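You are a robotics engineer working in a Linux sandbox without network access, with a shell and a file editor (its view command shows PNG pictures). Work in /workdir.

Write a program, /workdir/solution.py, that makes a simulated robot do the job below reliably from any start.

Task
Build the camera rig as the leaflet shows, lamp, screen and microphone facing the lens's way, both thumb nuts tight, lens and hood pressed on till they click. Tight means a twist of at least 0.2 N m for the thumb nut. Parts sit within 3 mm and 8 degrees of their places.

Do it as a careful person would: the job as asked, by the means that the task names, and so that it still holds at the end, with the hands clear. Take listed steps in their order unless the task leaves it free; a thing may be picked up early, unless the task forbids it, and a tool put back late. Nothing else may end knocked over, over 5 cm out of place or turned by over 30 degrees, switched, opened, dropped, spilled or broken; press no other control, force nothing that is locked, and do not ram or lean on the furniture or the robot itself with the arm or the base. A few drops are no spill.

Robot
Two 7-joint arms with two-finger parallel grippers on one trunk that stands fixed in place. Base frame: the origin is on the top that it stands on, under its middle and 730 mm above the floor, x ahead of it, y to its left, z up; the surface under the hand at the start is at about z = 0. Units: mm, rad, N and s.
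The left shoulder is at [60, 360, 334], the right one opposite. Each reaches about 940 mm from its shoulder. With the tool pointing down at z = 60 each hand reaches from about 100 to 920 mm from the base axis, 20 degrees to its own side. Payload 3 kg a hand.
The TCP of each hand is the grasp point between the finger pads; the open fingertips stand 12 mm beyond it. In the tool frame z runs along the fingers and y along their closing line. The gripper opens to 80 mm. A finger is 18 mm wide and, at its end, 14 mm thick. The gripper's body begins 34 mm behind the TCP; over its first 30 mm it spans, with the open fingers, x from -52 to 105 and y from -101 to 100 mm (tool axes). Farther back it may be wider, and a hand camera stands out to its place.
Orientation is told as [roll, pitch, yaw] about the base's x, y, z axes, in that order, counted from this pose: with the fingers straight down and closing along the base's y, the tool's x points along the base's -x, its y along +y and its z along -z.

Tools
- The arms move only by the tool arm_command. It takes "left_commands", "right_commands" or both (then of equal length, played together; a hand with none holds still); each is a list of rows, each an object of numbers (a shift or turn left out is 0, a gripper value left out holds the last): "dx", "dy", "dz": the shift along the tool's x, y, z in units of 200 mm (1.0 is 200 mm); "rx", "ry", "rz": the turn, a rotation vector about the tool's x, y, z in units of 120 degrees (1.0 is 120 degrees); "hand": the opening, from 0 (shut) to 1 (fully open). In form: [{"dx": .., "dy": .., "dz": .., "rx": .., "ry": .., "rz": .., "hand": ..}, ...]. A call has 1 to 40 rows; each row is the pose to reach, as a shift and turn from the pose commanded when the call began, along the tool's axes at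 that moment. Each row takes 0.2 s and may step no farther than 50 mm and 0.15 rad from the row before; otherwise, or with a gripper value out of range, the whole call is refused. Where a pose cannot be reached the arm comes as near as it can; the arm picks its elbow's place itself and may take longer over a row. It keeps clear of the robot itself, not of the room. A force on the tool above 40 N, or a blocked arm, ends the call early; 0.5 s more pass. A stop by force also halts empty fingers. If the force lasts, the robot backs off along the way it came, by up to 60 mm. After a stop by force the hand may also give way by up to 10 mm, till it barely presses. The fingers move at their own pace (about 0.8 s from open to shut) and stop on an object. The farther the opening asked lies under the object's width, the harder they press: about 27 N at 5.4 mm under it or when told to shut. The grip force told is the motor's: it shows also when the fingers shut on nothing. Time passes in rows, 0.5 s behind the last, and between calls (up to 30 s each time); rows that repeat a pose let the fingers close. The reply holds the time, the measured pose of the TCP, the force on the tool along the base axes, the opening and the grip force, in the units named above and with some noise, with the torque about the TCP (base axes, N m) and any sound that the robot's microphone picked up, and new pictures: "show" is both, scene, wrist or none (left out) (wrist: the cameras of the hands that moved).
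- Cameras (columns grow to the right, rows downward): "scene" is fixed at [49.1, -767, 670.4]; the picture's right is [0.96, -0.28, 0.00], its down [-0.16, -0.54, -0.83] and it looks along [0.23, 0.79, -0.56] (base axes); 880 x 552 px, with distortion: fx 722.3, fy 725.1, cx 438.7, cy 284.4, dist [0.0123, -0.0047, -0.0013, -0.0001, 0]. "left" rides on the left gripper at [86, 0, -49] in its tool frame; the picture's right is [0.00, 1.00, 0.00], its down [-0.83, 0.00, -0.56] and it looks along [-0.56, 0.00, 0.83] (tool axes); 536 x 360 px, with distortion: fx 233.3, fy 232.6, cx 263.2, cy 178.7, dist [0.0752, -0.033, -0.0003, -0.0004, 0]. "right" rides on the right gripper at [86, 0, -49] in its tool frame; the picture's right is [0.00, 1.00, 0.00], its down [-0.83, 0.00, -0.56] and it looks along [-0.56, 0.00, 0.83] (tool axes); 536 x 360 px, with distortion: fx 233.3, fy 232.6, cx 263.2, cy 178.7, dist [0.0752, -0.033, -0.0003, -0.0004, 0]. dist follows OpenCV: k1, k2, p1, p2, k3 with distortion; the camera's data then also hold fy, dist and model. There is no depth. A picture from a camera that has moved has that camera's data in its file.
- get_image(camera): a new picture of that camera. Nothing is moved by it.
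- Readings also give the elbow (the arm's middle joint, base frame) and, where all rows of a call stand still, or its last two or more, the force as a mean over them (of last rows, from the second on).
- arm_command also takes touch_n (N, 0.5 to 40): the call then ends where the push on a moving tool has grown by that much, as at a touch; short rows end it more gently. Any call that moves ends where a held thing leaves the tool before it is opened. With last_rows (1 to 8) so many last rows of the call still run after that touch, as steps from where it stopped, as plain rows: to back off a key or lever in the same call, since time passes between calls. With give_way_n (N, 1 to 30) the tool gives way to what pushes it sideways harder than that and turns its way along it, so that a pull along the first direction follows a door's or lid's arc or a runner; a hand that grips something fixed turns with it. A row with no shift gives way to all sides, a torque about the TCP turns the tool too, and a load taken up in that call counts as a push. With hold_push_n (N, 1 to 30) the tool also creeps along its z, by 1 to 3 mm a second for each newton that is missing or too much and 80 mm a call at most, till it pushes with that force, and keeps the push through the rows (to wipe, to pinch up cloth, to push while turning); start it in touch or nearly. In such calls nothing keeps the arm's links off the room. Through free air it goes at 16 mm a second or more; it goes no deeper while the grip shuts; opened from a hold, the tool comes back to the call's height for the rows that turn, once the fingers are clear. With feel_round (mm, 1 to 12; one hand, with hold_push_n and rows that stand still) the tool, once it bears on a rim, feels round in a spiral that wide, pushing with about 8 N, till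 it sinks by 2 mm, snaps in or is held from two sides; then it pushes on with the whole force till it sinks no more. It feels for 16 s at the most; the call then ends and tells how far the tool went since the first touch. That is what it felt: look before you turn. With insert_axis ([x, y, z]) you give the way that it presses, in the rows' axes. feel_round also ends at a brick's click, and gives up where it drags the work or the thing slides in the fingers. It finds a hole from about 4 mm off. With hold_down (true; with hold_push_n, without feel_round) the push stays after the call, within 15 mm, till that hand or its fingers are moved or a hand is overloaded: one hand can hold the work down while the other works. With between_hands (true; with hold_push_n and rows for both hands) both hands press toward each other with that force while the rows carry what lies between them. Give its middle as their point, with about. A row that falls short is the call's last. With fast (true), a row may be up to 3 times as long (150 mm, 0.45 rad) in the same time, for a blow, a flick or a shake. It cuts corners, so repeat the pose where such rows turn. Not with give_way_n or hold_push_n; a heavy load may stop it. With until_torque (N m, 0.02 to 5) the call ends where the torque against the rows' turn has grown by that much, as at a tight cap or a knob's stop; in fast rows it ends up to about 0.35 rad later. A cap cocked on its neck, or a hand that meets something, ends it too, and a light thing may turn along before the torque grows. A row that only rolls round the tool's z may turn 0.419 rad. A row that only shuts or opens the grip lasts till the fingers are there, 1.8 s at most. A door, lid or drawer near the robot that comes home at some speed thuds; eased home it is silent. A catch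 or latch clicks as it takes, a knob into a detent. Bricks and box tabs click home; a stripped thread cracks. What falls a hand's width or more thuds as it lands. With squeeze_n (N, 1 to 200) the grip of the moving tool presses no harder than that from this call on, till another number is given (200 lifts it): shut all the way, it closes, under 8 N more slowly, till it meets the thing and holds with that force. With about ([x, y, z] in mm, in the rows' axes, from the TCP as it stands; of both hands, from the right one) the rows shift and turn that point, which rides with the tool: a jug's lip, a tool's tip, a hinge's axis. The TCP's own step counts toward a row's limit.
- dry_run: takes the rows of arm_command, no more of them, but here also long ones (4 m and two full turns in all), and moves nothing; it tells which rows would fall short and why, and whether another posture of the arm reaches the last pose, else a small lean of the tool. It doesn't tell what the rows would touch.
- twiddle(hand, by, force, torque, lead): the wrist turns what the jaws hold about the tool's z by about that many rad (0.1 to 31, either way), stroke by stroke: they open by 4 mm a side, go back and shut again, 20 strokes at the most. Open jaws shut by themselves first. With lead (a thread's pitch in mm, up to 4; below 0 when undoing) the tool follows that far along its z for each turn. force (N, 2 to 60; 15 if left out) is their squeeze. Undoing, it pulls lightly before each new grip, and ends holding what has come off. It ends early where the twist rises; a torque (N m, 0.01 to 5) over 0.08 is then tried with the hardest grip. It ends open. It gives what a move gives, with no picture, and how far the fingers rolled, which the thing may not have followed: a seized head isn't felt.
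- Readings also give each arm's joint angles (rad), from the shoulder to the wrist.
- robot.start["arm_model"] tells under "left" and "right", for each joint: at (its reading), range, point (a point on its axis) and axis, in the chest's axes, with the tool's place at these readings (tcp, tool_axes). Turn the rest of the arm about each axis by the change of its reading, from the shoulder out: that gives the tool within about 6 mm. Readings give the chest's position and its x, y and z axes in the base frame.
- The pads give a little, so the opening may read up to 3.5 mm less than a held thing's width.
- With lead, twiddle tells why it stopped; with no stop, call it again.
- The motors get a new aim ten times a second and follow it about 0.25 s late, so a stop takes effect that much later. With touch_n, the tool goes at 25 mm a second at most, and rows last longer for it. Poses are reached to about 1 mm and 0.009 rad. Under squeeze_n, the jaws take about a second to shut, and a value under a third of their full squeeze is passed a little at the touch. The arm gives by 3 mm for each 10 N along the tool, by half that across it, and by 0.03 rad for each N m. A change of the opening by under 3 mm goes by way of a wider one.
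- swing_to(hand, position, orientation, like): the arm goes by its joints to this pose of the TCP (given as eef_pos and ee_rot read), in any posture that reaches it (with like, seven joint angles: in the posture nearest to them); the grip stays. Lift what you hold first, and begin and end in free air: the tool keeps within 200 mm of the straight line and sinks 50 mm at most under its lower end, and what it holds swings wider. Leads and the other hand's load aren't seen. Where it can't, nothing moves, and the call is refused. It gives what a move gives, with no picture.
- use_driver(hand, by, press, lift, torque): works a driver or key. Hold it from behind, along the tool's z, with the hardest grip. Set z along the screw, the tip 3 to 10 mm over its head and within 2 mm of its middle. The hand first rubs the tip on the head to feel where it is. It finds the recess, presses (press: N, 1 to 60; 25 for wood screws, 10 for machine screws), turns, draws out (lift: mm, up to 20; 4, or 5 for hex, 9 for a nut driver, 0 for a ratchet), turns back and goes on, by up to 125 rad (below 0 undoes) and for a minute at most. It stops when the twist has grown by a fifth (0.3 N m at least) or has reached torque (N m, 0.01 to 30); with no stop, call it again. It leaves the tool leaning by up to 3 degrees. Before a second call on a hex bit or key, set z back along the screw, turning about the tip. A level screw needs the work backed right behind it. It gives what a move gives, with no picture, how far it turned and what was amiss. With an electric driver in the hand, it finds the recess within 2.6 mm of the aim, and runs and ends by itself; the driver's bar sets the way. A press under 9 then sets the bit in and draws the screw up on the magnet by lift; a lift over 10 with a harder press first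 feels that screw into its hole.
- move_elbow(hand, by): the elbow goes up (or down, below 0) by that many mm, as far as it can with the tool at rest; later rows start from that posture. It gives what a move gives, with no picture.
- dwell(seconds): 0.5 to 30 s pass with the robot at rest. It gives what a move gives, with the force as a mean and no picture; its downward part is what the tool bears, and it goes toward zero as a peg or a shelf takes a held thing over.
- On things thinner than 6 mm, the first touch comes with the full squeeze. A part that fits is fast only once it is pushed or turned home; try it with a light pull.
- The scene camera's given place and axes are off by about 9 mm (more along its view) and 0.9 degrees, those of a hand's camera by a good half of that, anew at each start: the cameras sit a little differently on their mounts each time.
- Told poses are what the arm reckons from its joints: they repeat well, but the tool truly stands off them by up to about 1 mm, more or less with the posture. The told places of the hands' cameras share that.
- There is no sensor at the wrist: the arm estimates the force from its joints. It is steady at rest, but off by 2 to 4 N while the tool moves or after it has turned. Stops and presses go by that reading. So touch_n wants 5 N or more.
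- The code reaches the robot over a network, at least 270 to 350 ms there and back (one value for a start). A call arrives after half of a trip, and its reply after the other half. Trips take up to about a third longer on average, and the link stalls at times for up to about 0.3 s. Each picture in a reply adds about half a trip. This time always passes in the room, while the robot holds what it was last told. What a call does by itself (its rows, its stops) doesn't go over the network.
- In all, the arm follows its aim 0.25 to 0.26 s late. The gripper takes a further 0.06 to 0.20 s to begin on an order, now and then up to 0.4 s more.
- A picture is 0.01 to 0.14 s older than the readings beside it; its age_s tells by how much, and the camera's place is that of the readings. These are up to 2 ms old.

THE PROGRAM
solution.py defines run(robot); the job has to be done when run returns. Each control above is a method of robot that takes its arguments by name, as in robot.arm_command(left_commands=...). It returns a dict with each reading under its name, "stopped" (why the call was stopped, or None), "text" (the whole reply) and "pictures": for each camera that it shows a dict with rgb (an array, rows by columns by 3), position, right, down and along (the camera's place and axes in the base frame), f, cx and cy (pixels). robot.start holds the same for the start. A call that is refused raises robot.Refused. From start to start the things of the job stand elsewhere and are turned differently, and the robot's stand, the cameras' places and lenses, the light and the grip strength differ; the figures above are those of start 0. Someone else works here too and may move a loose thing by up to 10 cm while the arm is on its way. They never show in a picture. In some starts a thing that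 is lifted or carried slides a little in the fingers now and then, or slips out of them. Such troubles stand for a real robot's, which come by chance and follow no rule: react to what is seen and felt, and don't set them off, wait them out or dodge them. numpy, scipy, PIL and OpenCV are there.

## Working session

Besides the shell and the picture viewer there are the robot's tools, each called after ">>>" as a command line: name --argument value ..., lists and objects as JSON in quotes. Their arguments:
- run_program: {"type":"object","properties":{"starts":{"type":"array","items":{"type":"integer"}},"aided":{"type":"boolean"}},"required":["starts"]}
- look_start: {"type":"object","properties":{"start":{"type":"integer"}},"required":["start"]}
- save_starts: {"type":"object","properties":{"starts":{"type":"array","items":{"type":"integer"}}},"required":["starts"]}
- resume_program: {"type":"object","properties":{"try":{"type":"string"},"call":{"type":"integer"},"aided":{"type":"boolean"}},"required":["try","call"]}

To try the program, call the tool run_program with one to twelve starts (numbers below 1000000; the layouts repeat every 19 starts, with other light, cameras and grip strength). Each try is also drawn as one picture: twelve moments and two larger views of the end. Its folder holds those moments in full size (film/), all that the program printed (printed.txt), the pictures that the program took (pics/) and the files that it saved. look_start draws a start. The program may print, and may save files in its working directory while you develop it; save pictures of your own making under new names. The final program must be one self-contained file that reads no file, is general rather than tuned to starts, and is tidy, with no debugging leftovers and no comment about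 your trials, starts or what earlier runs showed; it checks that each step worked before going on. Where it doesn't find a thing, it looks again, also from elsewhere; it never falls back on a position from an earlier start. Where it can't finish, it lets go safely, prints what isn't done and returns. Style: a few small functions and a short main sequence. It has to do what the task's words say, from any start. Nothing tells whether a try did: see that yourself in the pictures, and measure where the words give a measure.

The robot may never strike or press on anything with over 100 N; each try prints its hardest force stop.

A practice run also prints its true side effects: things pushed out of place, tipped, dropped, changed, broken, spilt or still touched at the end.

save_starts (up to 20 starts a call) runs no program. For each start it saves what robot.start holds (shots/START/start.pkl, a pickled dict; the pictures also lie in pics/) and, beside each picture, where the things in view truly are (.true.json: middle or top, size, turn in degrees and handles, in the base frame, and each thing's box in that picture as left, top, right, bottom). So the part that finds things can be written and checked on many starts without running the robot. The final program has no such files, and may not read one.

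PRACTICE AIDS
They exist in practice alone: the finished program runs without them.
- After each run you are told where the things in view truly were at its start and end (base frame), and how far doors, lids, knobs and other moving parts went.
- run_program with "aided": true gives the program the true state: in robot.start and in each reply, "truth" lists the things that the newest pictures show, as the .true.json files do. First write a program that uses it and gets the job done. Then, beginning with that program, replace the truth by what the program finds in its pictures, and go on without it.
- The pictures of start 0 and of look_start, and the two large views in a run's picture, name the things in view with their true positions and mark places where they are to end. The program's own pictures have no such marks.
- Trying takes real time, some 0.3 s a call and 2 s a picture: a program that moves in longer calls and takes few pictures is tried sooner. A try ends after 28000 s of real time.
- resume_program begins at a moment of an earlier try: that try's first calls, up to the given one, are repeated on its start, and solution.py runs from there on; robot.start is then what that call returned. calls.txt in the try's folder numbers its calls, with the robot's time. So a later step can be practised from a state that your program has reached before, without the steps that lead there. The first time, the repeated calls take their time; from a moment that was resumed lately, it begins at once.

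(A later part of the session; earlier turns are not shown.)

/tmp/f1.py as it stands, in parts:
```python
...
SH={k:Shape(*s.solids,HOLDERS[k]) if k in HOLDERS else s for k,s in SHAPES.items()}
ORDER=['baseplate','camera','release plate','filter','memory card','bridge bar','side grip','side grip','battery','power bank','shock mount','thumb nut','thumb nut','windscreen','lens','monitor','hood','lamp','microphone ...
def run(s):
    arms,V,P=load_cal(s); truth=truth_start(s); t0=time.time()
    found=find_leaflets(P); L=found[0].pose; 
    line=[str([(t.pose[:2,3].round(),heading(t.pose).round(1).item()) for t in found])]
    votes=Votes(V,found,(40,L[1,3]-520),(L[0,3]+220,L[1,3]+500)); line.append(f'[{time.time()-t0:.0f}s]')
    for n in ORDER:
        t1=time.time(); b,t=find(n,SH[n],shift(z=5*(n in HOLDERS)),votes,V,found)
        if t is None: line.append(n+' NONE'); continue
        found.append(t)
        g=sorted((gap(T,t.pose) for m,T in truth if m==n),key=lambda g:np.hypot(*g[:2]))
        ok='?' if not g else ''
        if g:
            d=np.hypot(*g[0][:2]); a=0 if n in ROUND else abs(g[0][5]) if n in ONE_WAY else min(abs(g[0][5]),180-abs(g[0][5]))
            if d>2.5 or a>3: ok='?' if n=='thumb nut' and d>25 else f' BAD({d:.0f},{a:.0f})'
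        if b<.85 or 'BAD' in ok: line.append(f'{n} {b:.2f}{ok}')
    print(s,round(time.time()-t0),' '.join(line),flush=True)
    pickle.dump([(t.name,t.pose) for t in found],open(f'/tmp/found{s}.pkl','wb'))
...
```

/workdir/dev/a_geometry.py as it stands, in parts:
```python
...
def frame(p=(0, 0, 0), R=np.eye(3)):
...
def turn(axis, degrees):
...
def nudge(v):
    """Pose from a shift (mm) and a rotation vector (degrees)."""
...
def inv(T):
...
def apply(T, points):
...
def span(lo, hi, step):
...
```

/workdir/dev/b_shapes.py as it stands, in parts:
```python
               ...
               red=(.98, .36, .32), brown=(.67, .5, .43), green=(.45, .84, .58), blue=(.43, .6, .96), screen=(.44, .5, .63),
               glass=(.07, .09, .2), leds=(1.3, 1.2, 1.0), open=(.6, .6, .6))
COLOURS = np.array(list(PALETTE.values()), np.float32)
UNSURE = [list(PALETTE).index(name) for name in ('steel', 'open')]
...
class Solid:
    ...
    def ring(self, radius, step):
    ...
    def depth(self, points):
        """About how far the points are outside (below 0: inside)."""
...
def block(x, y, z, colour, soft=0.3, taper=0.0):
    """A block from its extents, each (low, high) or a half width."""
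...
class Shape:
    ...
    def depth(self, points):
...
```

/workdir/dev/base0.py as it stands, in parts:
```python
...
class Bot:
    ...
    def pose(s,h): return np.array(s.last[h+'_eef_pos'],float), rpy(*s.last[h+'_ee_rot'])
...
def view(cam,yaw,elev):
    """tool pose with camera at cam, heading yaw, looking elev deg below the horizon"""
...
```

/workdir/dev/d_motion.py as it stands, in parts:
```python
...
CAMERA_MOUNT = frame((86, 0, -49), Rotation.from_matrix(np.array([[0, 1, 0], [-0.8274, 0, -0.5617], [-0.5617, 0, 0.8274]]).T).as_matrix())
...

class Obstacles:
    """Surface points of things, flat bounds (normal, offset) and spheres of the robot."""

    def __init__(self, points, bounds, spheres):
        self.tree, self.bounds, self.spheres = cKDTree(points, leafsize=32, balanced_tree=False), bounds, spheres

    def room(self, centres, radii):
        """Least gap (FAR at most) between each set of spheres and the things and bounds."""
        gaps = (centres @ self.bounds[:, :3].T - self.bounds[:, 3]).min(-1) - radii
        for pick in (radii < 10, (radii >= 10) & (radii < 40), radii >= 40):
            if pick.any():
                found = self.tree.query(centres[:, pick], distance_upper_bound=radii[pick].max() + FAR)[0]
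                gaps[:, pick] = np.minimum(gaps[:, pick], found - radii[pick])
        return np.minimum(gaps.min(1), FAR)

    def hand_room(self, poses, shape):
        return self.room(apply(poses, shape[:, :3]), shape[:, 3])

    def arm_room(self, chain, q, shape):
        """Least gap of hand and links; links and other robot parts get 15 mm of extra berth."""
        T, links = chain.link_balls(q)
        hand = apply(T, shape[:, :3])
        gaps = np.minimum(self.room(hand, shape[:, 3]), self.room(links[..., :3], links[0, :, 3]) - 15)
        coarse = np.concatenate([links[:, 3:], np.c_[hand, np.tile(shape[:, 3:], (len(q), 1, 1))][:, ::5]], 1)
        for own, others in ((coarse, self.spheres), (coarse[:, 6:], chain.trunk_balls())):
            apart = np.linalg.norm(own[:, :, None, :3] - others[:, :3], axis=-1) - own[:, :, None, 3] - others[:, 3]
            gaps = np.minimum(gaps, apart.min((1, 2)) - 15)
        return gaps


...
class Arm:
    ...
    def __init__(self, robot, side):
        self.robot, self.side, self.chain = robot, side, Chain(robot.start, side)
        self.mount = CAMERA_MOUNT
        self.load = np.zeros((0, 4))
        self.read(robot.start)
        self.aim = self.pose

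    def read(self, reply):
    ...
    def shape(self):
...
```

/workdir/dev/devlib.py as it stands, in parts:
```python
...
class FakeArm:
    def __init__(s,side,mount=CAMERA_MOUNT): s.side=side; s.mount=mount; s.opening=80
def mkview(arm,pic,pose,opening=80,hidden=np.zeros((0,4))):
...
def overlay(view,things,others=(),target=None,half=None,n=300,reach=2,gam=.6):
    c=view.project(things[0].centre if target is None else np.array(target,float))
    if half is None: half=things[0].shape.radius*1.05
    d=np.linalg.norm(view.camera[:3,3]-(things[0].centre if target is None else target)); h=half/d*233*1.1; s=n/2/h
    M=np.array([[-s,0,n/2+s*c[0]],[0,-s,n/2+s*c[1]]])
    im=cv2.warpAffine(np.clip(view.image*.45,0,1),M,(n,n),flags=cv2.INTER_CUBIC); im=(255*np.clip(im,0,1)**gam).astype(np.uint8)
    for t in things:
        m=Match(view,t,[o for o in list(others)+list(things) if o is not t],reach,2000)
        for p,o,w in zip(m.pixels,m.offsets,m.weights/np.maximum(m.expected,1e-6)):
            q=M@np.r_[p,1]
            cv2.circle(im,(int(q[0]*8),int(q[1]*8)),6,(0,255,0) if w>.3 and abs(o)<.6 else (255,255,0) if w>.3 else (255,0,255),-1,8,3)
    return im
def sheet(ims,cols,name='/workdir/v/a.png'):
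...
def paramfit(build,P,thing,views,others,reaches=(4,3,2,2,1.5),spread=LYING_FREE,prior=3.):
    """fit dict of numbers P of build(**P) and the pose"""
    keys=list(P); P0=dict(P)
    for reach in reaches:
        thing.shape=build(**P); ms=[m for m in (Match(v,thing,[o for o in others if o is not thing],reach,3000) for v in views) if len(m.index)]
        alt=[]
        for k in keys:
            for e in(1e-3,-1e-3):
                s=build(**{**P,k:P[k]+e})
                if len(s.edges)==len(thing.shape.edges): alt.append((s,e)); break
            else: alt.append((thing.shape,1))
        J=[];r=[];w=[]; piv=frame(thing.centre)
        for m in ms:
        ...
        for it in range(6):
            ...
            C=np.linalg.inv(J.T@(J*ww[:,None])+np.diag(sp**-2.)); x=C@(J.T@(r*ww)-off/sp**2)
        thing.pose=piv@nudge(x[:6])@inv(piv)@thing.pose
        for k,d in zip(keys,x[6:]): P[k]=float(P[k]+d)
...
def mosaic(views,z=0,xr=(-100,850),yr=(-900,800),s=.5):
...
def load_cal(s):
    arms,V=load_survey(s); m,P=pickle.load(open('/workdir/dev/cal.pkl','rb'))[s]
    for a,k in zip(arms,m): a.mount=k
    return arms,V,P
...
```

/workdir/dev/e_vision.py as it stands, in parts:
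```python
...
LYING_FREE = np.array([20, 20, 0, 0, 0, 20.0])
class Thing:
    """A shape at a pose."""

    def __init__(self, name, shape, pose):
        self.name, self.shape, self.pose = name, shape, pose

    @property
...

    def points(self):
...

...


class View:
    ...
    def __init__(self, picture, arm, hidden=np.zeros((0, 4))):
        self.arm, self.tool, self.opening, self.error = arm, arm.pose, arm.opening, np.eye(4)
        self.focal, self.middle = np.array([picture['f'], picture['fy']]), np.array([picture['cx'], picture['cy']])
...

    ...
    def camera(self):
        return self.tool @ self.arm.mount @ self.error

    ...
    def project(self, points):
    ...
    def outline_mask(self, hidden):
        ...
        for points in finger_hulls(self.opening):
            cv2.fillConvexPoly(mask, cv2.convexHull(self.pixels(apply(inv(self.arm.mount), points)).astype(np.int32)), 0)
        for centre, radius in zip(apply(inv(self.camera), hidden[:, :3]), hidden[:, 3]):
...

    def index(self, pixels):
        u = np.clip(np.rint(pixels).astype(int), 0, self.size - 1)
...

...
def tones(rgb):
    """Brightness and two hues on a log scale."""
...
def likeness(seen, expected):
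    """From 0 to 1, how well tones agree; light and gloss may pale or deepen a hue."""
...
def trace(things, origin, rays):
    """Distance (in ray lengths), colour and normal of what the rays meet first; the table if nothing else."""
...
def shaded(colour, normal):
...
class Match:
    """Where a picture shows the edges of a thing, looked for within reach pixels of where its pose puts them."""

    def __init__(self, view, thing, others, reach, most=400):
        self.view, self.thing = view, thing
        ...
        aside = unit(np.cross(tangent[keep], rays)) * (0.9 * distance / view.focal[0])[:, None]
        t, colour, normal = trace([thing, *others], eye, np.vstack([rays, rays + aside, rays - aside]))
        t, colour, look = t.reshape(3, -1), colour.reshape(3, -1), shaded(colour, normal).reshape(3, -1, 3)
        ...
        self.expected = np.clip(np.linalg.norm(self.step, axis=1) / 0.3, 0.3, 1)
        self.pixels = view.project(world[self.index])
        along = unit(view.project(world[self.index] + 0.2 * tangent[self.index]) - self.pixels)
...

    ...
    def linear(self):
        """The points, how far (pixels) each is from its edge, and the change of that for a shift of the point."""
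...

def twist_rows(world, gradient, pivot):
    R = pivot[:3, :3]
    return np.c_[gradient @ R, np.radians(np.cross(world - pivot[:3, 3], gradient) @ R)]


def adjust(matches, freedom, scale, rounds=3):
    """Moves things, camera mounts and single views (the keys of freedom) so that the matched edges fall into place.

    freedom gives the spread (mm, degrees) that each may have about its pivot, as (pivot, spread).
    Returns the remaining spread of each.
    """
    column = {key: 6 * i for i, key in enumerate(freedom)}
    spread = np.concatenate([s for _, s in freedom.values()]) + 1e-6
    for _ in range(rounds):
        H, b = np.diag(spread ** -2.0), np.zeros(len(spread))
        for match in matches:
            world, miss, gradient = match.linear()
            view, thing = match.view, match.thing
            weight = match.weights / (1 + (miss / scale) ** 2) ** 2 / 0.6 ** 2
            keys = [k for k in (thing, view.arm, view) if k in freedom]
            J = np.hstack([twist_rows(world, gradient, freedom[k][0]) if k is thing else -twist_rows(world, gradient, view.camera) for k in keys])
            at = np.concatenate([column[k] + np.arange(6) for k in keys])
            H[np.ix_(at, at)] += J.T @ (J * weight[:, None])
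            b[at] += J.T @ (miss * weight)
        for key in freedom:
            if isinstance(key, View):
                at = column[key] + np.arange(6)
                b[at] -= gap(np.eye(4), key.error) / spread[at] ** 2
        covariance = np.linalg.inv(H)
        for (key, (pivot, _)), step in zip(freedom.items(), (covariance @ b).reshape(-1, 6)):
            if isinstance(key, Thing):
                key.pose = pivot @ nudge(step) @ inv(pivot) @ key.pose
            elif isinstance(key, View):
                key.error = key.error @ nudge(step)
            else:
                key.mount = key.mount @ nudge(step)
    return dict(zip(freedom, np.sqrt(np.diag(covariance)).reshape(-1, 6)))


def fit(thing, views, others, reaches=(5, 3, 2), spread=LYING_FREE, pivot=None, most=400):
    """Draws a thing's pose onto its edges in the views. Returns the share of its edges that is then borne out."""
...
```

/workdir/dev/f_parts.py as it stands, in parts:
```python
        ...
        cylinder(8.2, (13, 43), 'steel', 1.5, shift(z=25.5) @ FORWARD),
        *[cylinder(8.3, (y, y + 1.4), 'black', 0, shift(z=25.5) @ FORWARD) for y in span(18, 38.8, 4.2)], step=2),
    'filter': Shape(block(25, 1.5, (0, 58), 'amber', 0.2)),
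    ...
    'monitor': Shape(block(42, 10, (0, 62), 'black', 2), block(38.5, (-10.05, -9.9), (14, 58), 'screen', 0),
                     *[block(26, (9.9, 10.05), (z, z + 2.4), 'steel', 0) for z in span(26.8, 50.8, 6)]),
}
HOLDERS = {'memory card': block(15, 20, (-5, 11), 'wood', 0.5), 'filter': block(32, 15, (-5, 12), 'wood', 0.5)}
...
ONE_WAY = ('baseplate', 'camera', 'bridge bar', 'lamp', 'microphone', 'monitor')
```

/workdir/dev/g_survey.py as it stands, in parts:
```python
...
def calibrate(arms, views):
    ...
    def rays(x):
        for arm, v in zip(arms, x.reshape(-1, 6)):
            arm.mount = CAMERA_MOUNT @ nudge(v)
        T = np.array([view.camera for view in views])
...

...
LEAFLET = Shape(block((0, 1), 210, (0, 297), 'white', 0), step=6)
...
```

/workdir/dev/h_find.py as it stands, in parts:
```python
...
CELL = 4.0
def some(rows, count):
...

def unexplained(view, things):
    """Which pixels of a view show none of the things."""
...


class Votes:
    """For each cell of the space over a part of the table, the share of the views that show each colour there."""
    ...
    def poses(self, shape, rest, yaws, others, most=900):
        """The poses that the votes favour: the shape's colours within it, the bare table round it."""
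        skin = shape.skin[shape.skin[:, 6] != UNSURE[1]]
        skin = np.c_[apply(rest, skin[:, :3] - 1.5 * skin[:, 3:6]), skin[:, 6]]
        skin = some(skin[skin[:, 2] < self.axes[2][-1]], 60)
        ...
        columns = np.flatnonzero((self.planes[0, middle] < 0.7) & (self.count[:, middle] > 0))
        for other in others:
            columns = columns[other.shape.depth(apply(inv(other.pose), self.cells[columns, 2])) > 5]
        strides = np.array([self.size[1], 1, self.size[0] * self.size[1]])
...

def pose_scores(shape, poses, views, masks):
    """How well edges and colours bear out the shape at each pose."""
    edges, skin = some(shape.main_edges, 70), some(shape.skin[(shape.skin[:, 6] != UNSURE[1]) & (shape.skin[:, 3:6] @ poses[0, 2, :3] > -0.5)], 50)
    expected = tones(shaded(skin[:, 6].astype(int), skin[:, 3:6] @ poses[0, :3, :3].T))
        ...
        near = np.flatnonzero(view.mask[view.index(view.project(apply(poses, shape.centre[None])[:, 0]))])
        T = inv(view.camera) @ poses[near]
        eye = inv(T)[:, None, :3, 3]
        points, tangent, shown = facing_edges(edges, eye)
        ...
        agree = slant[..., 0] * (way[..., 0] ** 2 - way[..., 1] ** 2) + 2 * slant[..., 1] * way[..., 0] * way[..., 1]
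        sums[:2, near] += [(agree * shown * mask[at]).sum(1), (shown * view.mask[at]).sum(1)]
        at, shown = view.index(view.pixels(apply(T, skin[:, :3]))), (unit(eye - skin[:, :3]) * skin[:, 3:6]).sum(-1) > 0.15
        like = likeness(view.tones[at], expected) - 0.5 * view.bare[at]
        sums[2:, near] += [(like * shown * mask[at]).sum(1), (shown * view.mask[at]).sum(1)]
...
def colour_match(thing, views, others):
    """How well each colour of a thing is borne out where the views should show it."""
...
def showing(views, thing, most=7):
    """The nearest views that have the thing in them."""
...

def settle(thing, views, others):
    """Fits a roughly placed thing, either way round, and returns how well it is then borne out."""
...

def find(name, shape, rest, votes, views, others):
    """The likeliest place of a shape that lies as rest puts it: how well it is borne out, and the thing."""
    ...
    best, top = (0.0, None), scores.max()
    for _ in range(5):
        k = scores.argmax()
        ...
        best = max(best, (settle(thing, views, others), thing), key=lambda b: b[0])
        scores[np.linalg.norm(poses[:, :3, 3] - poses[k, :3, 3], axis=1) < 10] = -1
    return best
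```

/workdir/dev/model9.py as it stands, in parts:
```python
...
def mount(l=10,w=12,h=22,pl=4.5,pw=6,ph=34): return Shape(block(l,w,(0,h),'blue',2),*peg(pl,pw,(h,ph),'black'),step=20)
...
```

View /workdir/v/a.png

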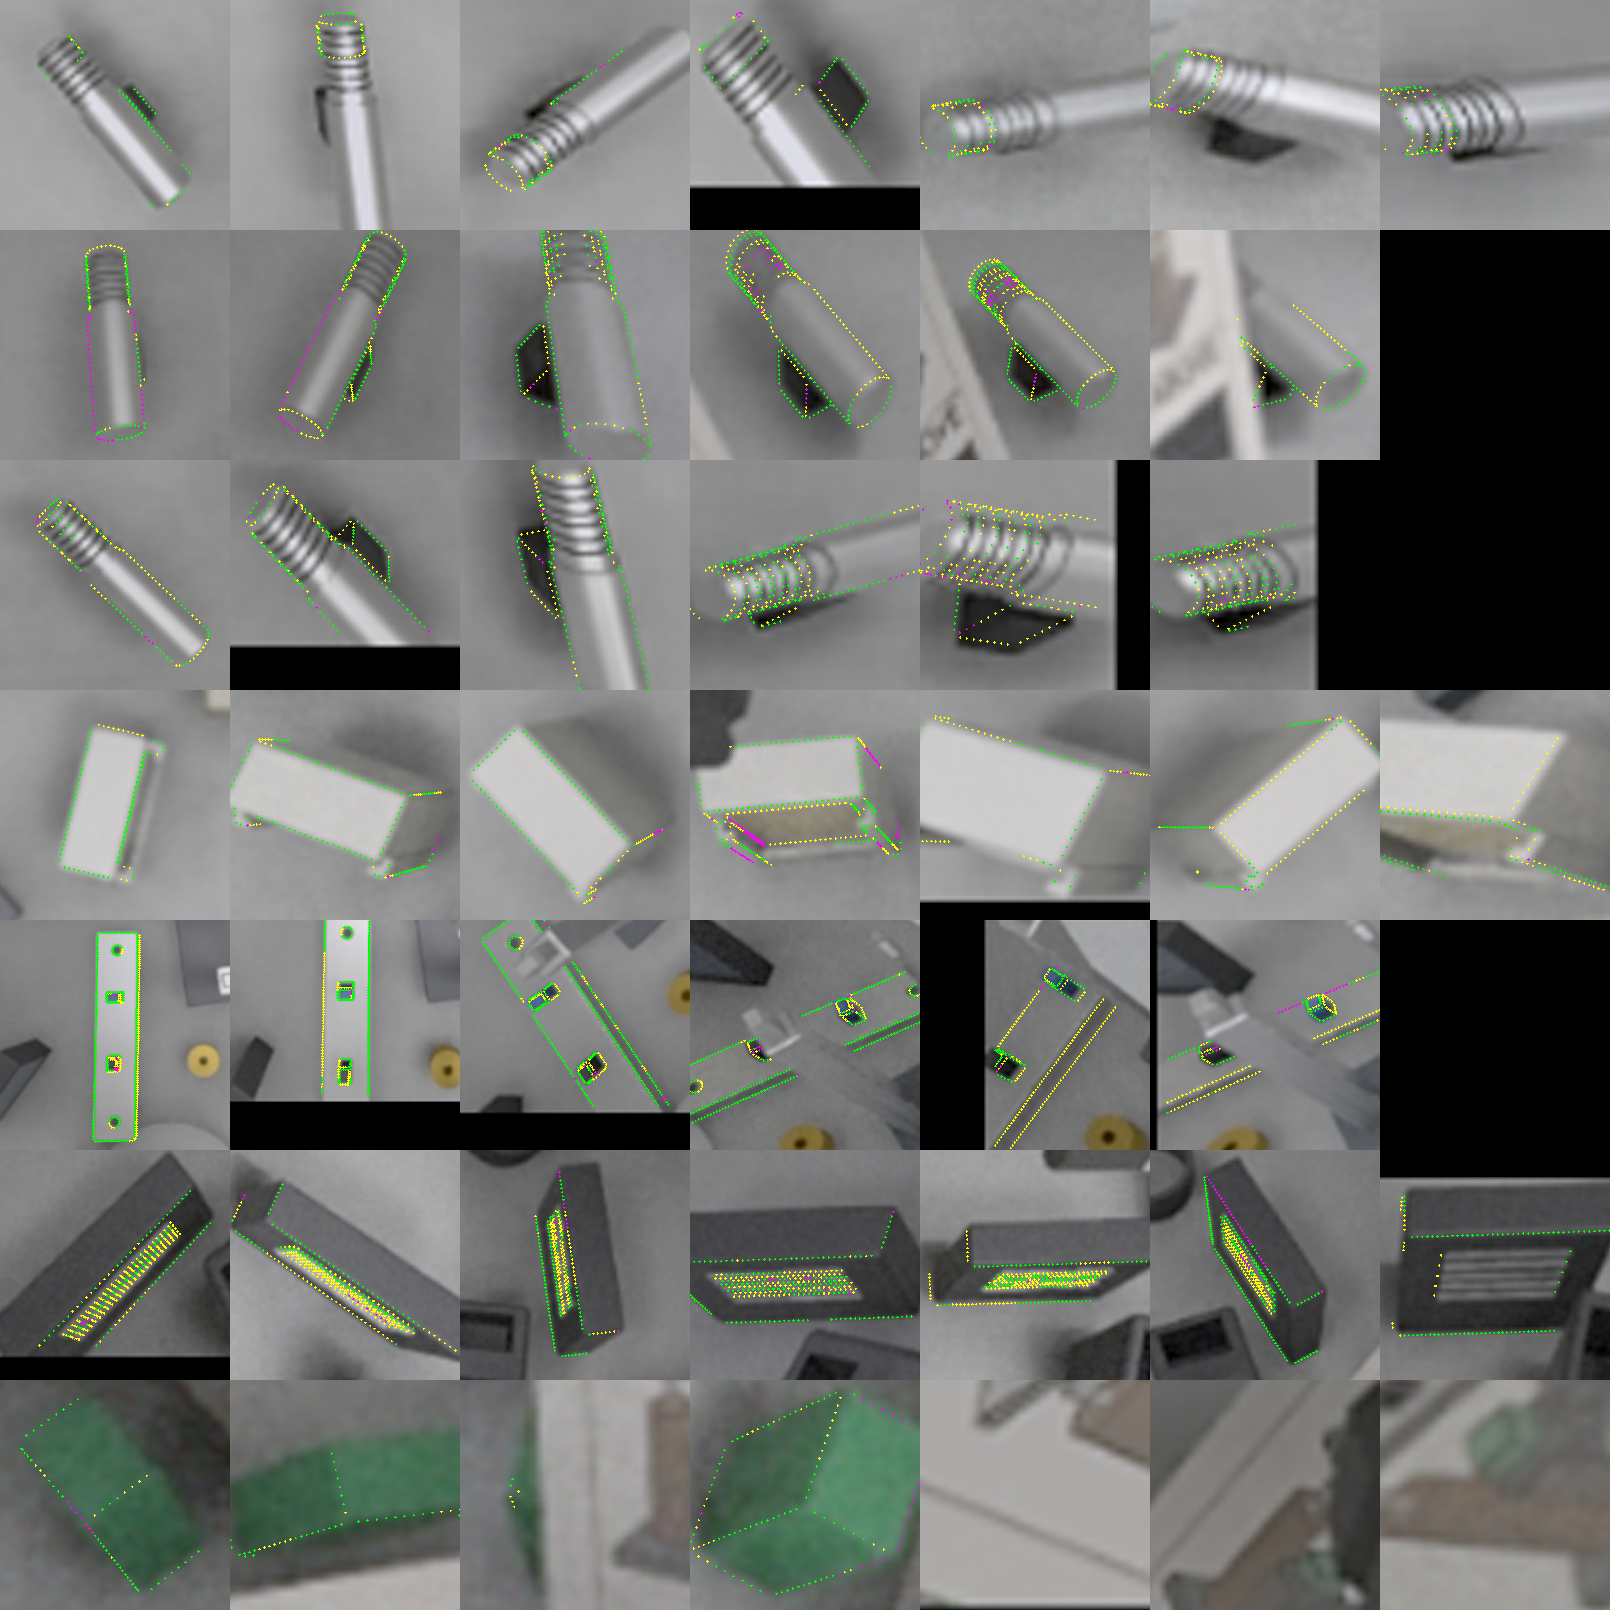

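```bash
cd /workdir/dev; python - <<'E'
s=open('h_find.py').read()
a=s.index('        skin = shape.skin[shape.skin[:, 6] != UNSURE[1]]\n        skin = np.c_'); b=s.index('        for other in others:\n            columns')
s=s[:a]+'''        low = lambda rows: rows[rows[:, 2] < self.axes[2][-1]]
        skin = shape.skin[~np.isin(shape.skin[:, 6], UNSURE)]
        skin = some(low(np.c_[apply(rest, skin[:, :3] - 1.5 * skin[:, 3:6]), skin[:, 6]]), 50)
        edges = apply(rest, shape.main_edges[shape.main_edges[:, 13] == 0, :3])
        edges = some(low(edges[edges[:, 2] > 3]), 40)
        ways, outline = shape.solids[0].ring(16, 6), apply(rest, shape.points)
        rim = outline[(outline @ ways.T).argmax(0)] + 9 * ways
        rim[:, 2] = outline[:, 2].mean()
        samples = np.vstack([skin, np.c_[np.vstack([edges, rim]), np.zeros(len(edges) + len(rim))]])
        weights = np.concatenate([np.full(len(rows), weight / len(rows), np.float32) for rows, weight in ((skin, 1), (edges, -1), (rim, 0.5))])
        middle = int(np.clip(apply(rest, shape.centre)[2] / CELL, 1, 4))
        busy = ((self.planes[0, middle] < 0.6) & (self.count[:, middle] > 0)).reshape(self.size[:2])
        columns = np.flatnonzero(ndimage.binary_dilation(busy, iterations=3))
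'''+s[b:]
s=s.replace("(shown * view.mask[at]).sum(1)]","(shown * seen[at]).sum(1)]").replace("        T = inv(view.camera) @ poses[near]\n","        T, seen = inv(view.camera) @ poses[near], np.where(mask, 1, 0.25) * view.mask\n")
s=s.replace("like = likeness(view.tones[at], expected) - 0.5 * view.bare[at]","like = likeness(view.tones[at], expected) - 0.5 * view.bare[at] * (skin[:, 6] != UNSURE[0])")
s=s.replace("axis=1) < 10] = -1","axis=1) < 6] = -1").replace("for _ in range(5):","for _ in range(7):")
open('h_find.py','w').write(s)
s=open('e_vision.py').read()
a=s.index('        t, colour, normal = trace([thing, *others], eye, np.vstack'); b=s.index('        self.pixels = view.project(world[self.index])')
s=s[:a]+'''        t, colour, normal = trace([thing, *others], eye, np.vstack([rays + k * aside for k in (0, 1, -1, 2.6, -2.6)]))
        t, colour, look = t.reshape(5, -1), colour.reshape(5, -1), shaded(colour, normal).reshape(5, -1, 3)
        distinct = (colour[1] != colour[2]) | (np.linalg.norm(np.subtract(*normal.reshape(5, -1, 3)[1:3]), axis=1) > 0.5)
        good = distinct & ((1 - t[0]) * distance < 1.0) & ((1 - t[1:3].min(0)) * distance < 12)
        self.index = keep[good]
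        self.points, self.step, self.unsure = points[self.index], (look[1] - look[2])[good], np.isin(colour[1:3, good], UNSURE).any(0)
        narrow = (colour[1:3] != colour[3:]).any(0)[good]
        self.expected = np.clip(np.linalg.norm(self.step, axis=1) / 0.3, 0.3, 1) * np.where(narrow, 0.2, 1)
'''+s[b:]
open('e_vision.py','w').write(s)
s=open('f_parts.py').read()
s=s.replace("""
                     *[block(26, (9.9, 10.05), (z, z + 2.4), 'steel', 0) for z in span(26.8, 50.8, 6)]),""","""
                     block(26, (9.9, 10.05), (26.8, 53.2), 'vents', 0)),""")
open('f_parts.py','w').write(s)
s=open('b_shapes.py').read()
s=s.replace("open=(.6, .6, .6))","vents=(.8, .8, .82), open=(.6, .6, .6))")
open('b_shapes.py','w').write(s)
s=open('/tmp/f1.py').read()
s=s.replace("for n in ORDER:","todo=[(n,0) for n in ORDER]\n    for n,tries in todo:").replace("        if t is None:","        if b<.8 and not tries: todo.append((n,1)); continue\n        if t is None:")
open('/tmp/f1.py','w').write(s)
E
export OMP_NUM_THREADS=1 OPENBLAS_NUM_THREADS=1; python /tmp/f1.py 0 1 2 3 4 5 6 7 8 & python /tmp/f1.py 9 10 11 12 13 14 15 16 17 18; wait
```

```text
0 20 [(array([535.,  53.]), 0.0)] [3s] thumb nut 0.82 microphone 0.56 BAD(566,10)
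9 23 [(array([534., -45.]), 0.0)] [3s] microphone 0.48 BAD(511,137)
1 21 [(array([534., -48.]), 0.0)] [3s] microphone 0.61 BAD(416,98)
10 22 [(array([527., -62.]), 0.0)] [3s] release plate 0.85 thumb nut 0.84? microphone 0.51 BAD(565,47)
2 20 [(array([533., -48.]), 0.0)] [3s] side grip 0.82 BAD(3,0) microphone 0.54 BAD(418,179)
11 25 [(array([469., -54.]), 0.0)] [3s] filter 0.86 BAD(1,4) microphone 0.61 BAD(447,164)
3 22 [(array([530.,  55.]), -0.5)] [3s] filter 0.84 microphone 0.43 BAD(398,147)
12 16 [(array([516.,  28.]), -1.5)] [3s] memory card 0.81 shock mount 0.97 BAD(1,4) microphone 0.64 BAD(412,59)
13 18 [(array([533., -54.]), 0.0)] [3s] battery 1.16 BAD(1,3) thumb nut 0.85 thumb nut 0.79? microphone 0.52 BAD(673,80)
4 25 [(array([534.,  62.]), 0.0)] [3s] release plate 0.83 side grip 0.66 microphone 0.54 BAD(500,29)
14 22 [(array([534., -44.]), 0.0)] [4s] microphone 0.47 BAD(561,162)
5 19 [(array([534.,  -5.]), 0.0)] [4s] memory card 0.82 microphone 0.58 BAD(453,139)
15 17 [(array([515., 268.]), -5.5), (array([ 514., -402.]), 0.5)] [3s] thumb nut 0.82 monitor 0.83 thumb nut 0.73? microphone 0.67 BAD(551,36)
6 19 [(array([533.,  44.]), 0.0)] [3s] microphone 0.58 BAD(424,128)
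16 17 [(array([512.,  39.]), 0.0)] [2s] microphone 0.58 BAD(727,84)
7 16 [(array([534., -48.]), -0.5)] [3s] microphone 0.45 BAD(469,132)
17 20 [(array([518.,  58.]), -1.0)] [2s] microphone 0.61 BAD(348,179)
8 20 [(array([484., -27.]), 0.0)] [2s] thumb nut 0.85 memory card 0.80 microphone 0.64 BAD(581,21)
18 19 [(array([534.,  51.]), 0.0)] [3s] microphone 0.59 BAD(585,5)
```

```bash
cd /workdir/dev; python - <<'E'
s=open('h_find.py').read()
s=s.replace("skin = shape.skin[~np.isin(shape.skin[:, 6], UNSURE)]","skin = upper_skin(shape, rest)")
s=s.replace("some(shape.skin[(shape.skin[:, 6] != UNSURE[1]) & (shape.skin[:, 3:6] @ poses[0, 2, :3] > -0.5)], 50)","some(upper_skin(shape, poses[0]), 50)")
s=s.replace('''def unexplained(''','''def upper_skin(shape, pose):
    return shape.skin[(shape.skin[:, 6] != UNSURE[1]) & (shape.skin[:, 3:6] @ pose[2, :3] > -0.3)]


def unexplained(''')
open('h_find.py','w').write(s)
s=open('f_parts.py').read()
s=s.replace("(y, y + 1.4), 'black'","(y, y + 1.4), 'vents'")
open('f_parts.py','w').write(s)
E
export OMP_NUM_THREADS=1 OPENBLAS_NUM_THREADS=1; python /tmp/f1.py 0 1 2 3 4 5 6 7 8 & python /tmp/f1.py 9 10 11 12 13 14 15 16 17 18; wait
```

```text
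0 13 [(array([535.,  53.]), 0.0)] [3s] thumb nut 0.82
9 14 [(array([534., -45.]), 0.0)] [3s]
1 16 [(array([534., -48.]), 0.0)] [3s]
10 16 [(array([527., -62.]), 0.0)] [2s] thumb nut 0.84?
11 15 [(array([469., -54.]), 0.0)] [2s] microphone 0.95 BAD(3,4)
2 18 [(array([533., -48.]), 0.0)] [3s] side grip 0.82
12 17 [(array([516.,  28.]), -1.5)] [3s] memory card 0.81 shock mount 0.84 BAD(2,88) microphone 0.87 BAD(2,172)
3 15 [(array([530.,  55.]), -0.5)] [3s] filter 0.83
13 17 [(array([533., -54.]), 0.0)] [3s] battery 1.17 BAD(1,3) thumb nut 0.84 microphone 0.93 BAD(1,3) thumb nut 0.79?
4 17 [(array([534.,  62.]), 0.0)] [3s] release plate 0.83 side grip 0.66
14 15 [(array([534., -44.]), 0.0)] [3s]
5 15 [(array([534.,  -5.]), 0.0)] [3s] memory card 0.82
6 14 [(array([533.,  44.]), 0.0)] [2s] microphone 0.90 BAD(3,0)
15 17 [(array([515., 268.]), -5.5), (array([ 514., -402.]), 0.5)] [2s] thumb nut 0.82 monitor 0.83 thumb nut 0.73?
16 17 [(array([512.,  39.]), 0.0)] [3s]
7 21 [(array([534., -48.]), -0.5)] [3s] microphone 0.90 BAD(1,5)
17 16 [(array([518.,  58.]), -1.0)] [3s]
8 17 [(array([484., -27.]), 0.0)] [3s] memory card 0.80 thumb nut 0.85
18 14 [(array([534.,  51.]), 0.0)] [2s]
```

```bash
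cd /workdir/dev; cp e_vision.py /tmp/e_vision_old.py; python - <<'E'
s=open('e_vision.py').read()
s=s.replace('''    """A shape at a pose."""

    def __init__(self, name, shape, pose):
        self.name, self.shape, self.pose = name, shape, pose
''','''    """A shape at a pose; with a parent (a thing or an arm) it rides on that."""

    def __init__(self, name, shape, local, parent=None):
        self.name, self.shape, self.local, self.parent = name, shape, local, parent

    @property
    def pose(self):
        return self.local if self.parent is None else self.parent.pose @ self.local

    def lineage(self):
        return [self] + (self.parent.lineage() if isinstance(self.parent, Thing) else [])
''')
s=s.replace("self.arm, self.tool, self.opening, self.error = arm, arm.pose, arm.opening, np.eye(4)","self.mount, self.tool, self.opening, self.local = arm.mount, arm.pose, arm.opening, np.eye(4)")
s=s.replace("self.tool @ self.arm.mount @ self.error","self.tool @ self.mount.local @ self.local").replace("inv(self.arm.mount)","inv(self.mount.local)")
a=s.index('def twist_rows')
s=s[:a]+'''def twist_rows(world, gradient, pivot):
    R = pivot[:3, :3]
    return np.c_[gradient @ R, np.radians(np.cross(world - pivot[:3, 3], gradient) @ R)]


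class Leeway:
    """How far (mm and degrees, about a pivot in its own frame) a thing, camera mount or view may stray from an anchor."""

    def __init__(self, item, spread, pivot=np.eye(4), anchor=None):
        self.item, self.spread, self.pivot = item, np.array(spread) + 1e-6, pivot
        self.anchor = item.local if anchor is None else anchor

    def strayed(self):
        return gap(self.anchor @ self.pivot, self.item.local @ self.pivot)

    def step(self, v):
        self.item.local = self.item.local @ self.pivot @ nudge(v) @ inv(self.pivot)


def on_table(thing, spread=LYING_FREE):
    return Leeway(thing, spread, inv(thing.pose) @ frame(thing.centre))


def adjust(matches, leeways, scale, rounds=3):
    """Uses the leeways to make the matched edges fall into place. Returns the spreads that remain."""
    column = {leeway.item: 6 * i for i, leeway in enumerate(leeways)}
    spread = np.concatenate([leeway.spread for leeway in leeways])
    for _ in range(rounds):
        H, b = np.diag(spread ** -2.0), -np.concatenate([leeway.strayed() for leeway in leeways]) / spread ** 2
        for match in matches:
            world, miss, gradient = match.linear()
            weight = match.weights / (1 + (miss / scale) ** 2) ** 2 / 0.6 ** 2
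            things, cameras = ([k for k in keys if k in column] for keys in (match.thing.lineage(), (match.view.mount, match.view)))
            J = np.hstack([twist_rows(world, gradient, k.pose @ leeways[column[k] // 6].pivot) for k in things]
                          + [-twist_rows(world, gradient, match.view.camera) for _ in cameras])
            at = np.concatenate([column[k] + np.arange(6) for k in things + cameras])
            H[np.ix_(at, at)] += J.T @ (J * weight[:, None])
            b[at] += J.T @ (miss * weight)
        covariance = np.linalg.inv(H)
        for leeway, step in zip(leeways, (covariance @ b).reshape(-1, 6)):
            leeway.step(step)
    return np.sqrt(np.diag(covariance)).reshape(-1, 6)


def fit(leeways, views, others, reaches=(5, 3, 2), most=400):
    """Draws things onto their edges in the views. Returns for each the share of its edges that is then borne out."""
    things = [leeway.item for leeway in leeways if isinstance(leeway.item, Thing)]
    scene = things + [other for other in others if other not in things]
    for reach in reaches:
        matches = [Match(view, thing, scene, reach, most) for thing in things for view in views if view.may_show(thing)]
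        matches = [match for match in matches if len(match.index)]
        adjust(matches, leeways, 0.45 * reach)
    sums = np.array([sum((np.array(m.support()) for m in matches if m.thing is thing), np.zeros(2)) for thing in things])
    return sums[:, 0] / (sums[:, 1] + 5)
'''
s=s.replace("def __init__(self, view, thing, others, reach, most=400):","def __init__(self, view, thing, scene, reach, most=400):").replace("trace([thing, *others], eye, np.vstack","trace(scene, eye, np.vstack")
s=s.replace('''    def index(self, pixels):''','''    def may_show(self, thing):
        return self.mask[self.index(self.project(apply(thing.pose, thing.shape.points[::23])))].any()

    def index(self, pixels):''')
open('e_vision.py','w').write(s)
s=open('d_motion.py').read()
s=s.replace("self.mount = CAMERA_MOUNT","self.mount = Mount()").replace('''class Obstacles:''','''class Mount:
    """Where a hand camera sits in its tool's frame."""
    local = CAMERA_MOUNT


class Obstacles:''')
open('d_motion.py','w').write(s)
s=open('g_survey.py').read()
s=s.replace("arm.mount = CAMERA_MOUNT @ nudge(v)","arm.mount.local = CAMERA_MOUNT @ nudge(v)")
open('g_survey.py','w').write(s)
s=open('h_find.py').read()
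a=s.index('def settle('); b=s.index('def find(')
s=s[:a]+'''def settle(thing, views, others, reaches=(5, 3, 2), most=120, starts=(np.eye(4),)):
    """Fits a roughly placed thing, also turned in ways that look alike, and returns how well it is then borne out."""
    views, others, tried = showing(views, thing), [other for other in others if other is not thing], []
    for thing.local in [thing.pose @ turn(Z, yaw) @ start for yaw in LOOKALIKES.get(thing.name, (0,)) for start in starts]:
        support = fit([on_table(thing)], views, others, reaches, most)[0]
        tried.append((support + 0.6 * colour_match(thing, views, others), thing.local))
    belief, thing.local = max(tried, key=lambda t: t[0])
    return belief


'''+s[b:]
open('h_find.py','w').write(s)
s=open('f_parts.py').read()
s+="LOOKALIKES = {'shock mount': (0, 90), **dict.fromkeys(ONE_WAY, (0, 180))}\n"
open('f_parts.py','w').write(s)
s=open('devlib.py').read()
s=s.replace("def __init__(s,side,mount=CAMERA_MOUNT): s.side=side; s.mount=mount;","def __init__(s,side,mount=CAMERA_MOUNT): s.side=side; s.mount=Mount(); s.mount.local=mount;").replace("a.mount=k","a.mount.local=k")
s=s.replace("Match(view,t,[o for o in list(others)+list(things) if o is not t],reach,2000)","Match(view,t,list({*others,*things}),reach,2000)")
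s=s.replace("Match(v,thing,[o for o in others if o is not thing],reach,3000)","Match(v,thing,list({*others,thing}),reach,3000)").replace("thing.pose=piv@nudge(x[:6])@inv(piv)@thing.pose","thing.local=thing.local@inv(thing.pose)@piv@nudge(x[:6])@inv(piv)@thing.pose")
open('devlib.py','w').write(s)
E
cat > /tmp/b1.py <<'E'
import sys; sys.path.insert(0,'/tmp')
from f1 import *
for s in map(int,sys.argv[1:]):
    arms,V,P=load_cal(s); F=[Thing(m,SH.get(m,LEAFLET),T) for m,T in pickle.load(open(f'/tmp/found{s}.pkl','rb'))]
    parts=[t for t in F if t.name!='leaflet']; t0=time.time(); m0=[a.mount.local for a in arms]
    L=[on_table(t) for t in parts]+[Leeway(a.mount,[3,3,3,.5,.5,.5]) for a in arms]+[Leeway(v,[.4]*3+[.06]*3) for v in V]
    sup=fit(L,V,F,(3,2),150)
    print(s,round(time.time()-t0),[gap(CAMERA_MOUNT,a.mount.local) for a in arms],[gap(m,a.mount.local) for m,a in zip(m0,arms)],np.array([gap(np.eye(4),v.local) for v in V]).std(0))
E
export OMP_NUM_THREADS=1 OPENBLAS_NUM_THREADS=1; python /tmp/b1.py 9 0 3 & python /tmp/f1.py 12 11; wait
```

```text
9 2 [array([ 2.73, -1.51,  8.85,  0.33,  0.01, -0.03]), array([-5.07,  5.5 , -4.33, -0.26,  0.13,  0.36])] [array([ 0.08, -0.83,  0.04, -0.07,  0.01, -0.04]), array([ 1.4 ,  0.2 ,  0.32,  0.07, -0.16,  0.02])] [0.27 0.19 0.19 0.05 0.05 0.05]
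0 2 [array([-1.45,  0.21, -5.25, -0.26,  0.15, -0.12]), array([-3.19,  3.11, 10.06, -0.32,  0.03, -0.23])] [array([-1.42, -0.38, -0.19, -0.  ,  0.09,  0.13]), array([-0.82, -0.92, -0.1 , -0.02,  0.06,  0.17])] [0.24 0.23 0.24 0.07 0.05 0.08]
3 1 [array([-2.41,  0.71,  0.5 , -0.01,  0.01, -0.27]), array([-1.57,  2.88, -6.57, -0.48, -0.4 , -0.1 ])] [array([ 0.72,  0.59, -0.18,  0.12,  0.01, -0.09]), array([ 1.05, -0.27, -0.92, -0.07, -0.14, -0.05])] [0.28 0.22 0.27 0.05 0.04 0.07]
12 14 [(array([516.,  28.]), -1.5)] [2s] memory card 0.81 shock mount 0.98 BAD(1,4)
11 18 [(array([469., -54.]), 0.0)] [3s] microphone 0.98 BAD(3,4)
```

```bash
cd /workdir/dev; cat >> h_find.py <<'E'


def find_clutter(views, known, low, high):
    """Points of whatever else stands on the table: cells that no view shows as bare."""
    votes = Votes(views, known, low, high, 1, 145)
    full = (votes.planes[0].T < 0.13) & (votes.count >= 3) & (votes.cells[..., 2] > 5)
    points = votes.cells[full]
    for thing in known:
        points = points[thing.shape.depth(apply(inv(thing.pose), points)) > 9]
    solid = np.zeros(votes.size, bool)
    solid[tuple(np.rint((points - votes.cells[0, 0]) / CELL).astype(int).T)] = True
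    labels, _ = ndimage.label(solid, np.ones((3, 3, 3)))
    solid &= (np.bincount(labels.ravel()) > 25)[labels]
    return votes.cells.reshape(*votes.size, 3)[solid & ~ndimage.binary_erosion(solid)]
E
cat > /tmp/b2.py <<'E'
import sys; sys.path.insert(0,'/tmp')
from f1 import *
ims=[]
for s in map(int,sys.argv[1:]):
    arms,V,P=load_cal(s); F=[Thing(m,SH.get(m,LEAFLET),T) for m,T in pickle.load(open(f'/tmp/found{s}.pkl','rb'))]
    L=F[0].pose; t0=time.time(); C=find_clutter(V,F,(40,L[1,3]-700),(L[0,3]+180,L[1,3]+460)); print(s,len(C),time.time()-t0)
    im,px=mosaic(V,0,(0,760),(-800,750),.5)
    for p in C[np.argsort(C[:,2])]: cv2.circle(im,px(p),1,(255,int(255-p[2]*1.75),0),-1)
    for t in F: cv2.polylines(im,[cv2.convexHull(np.array([px(p) for p in t.points()[::3]]))],True,(0,255,0))
    ims.append(im)
sheet(ims,2)
E
export OMP_NUM_THREADS=1 OPENBLAS_NUM_THREADS=1; python /tmp/b2.py 0 1 4 9 10 11 15 16
```

```text
0 41296 3.2022204399108887
1 40674 2.6710076332092285
4 37572 3.091766357421875
9 39067 2.3417551517486572
10 34058 1.9137728214263916
11 38177 1.9900617599487305
15 21816 2.1273510456085205
16 36251 2.7722816467285156
```

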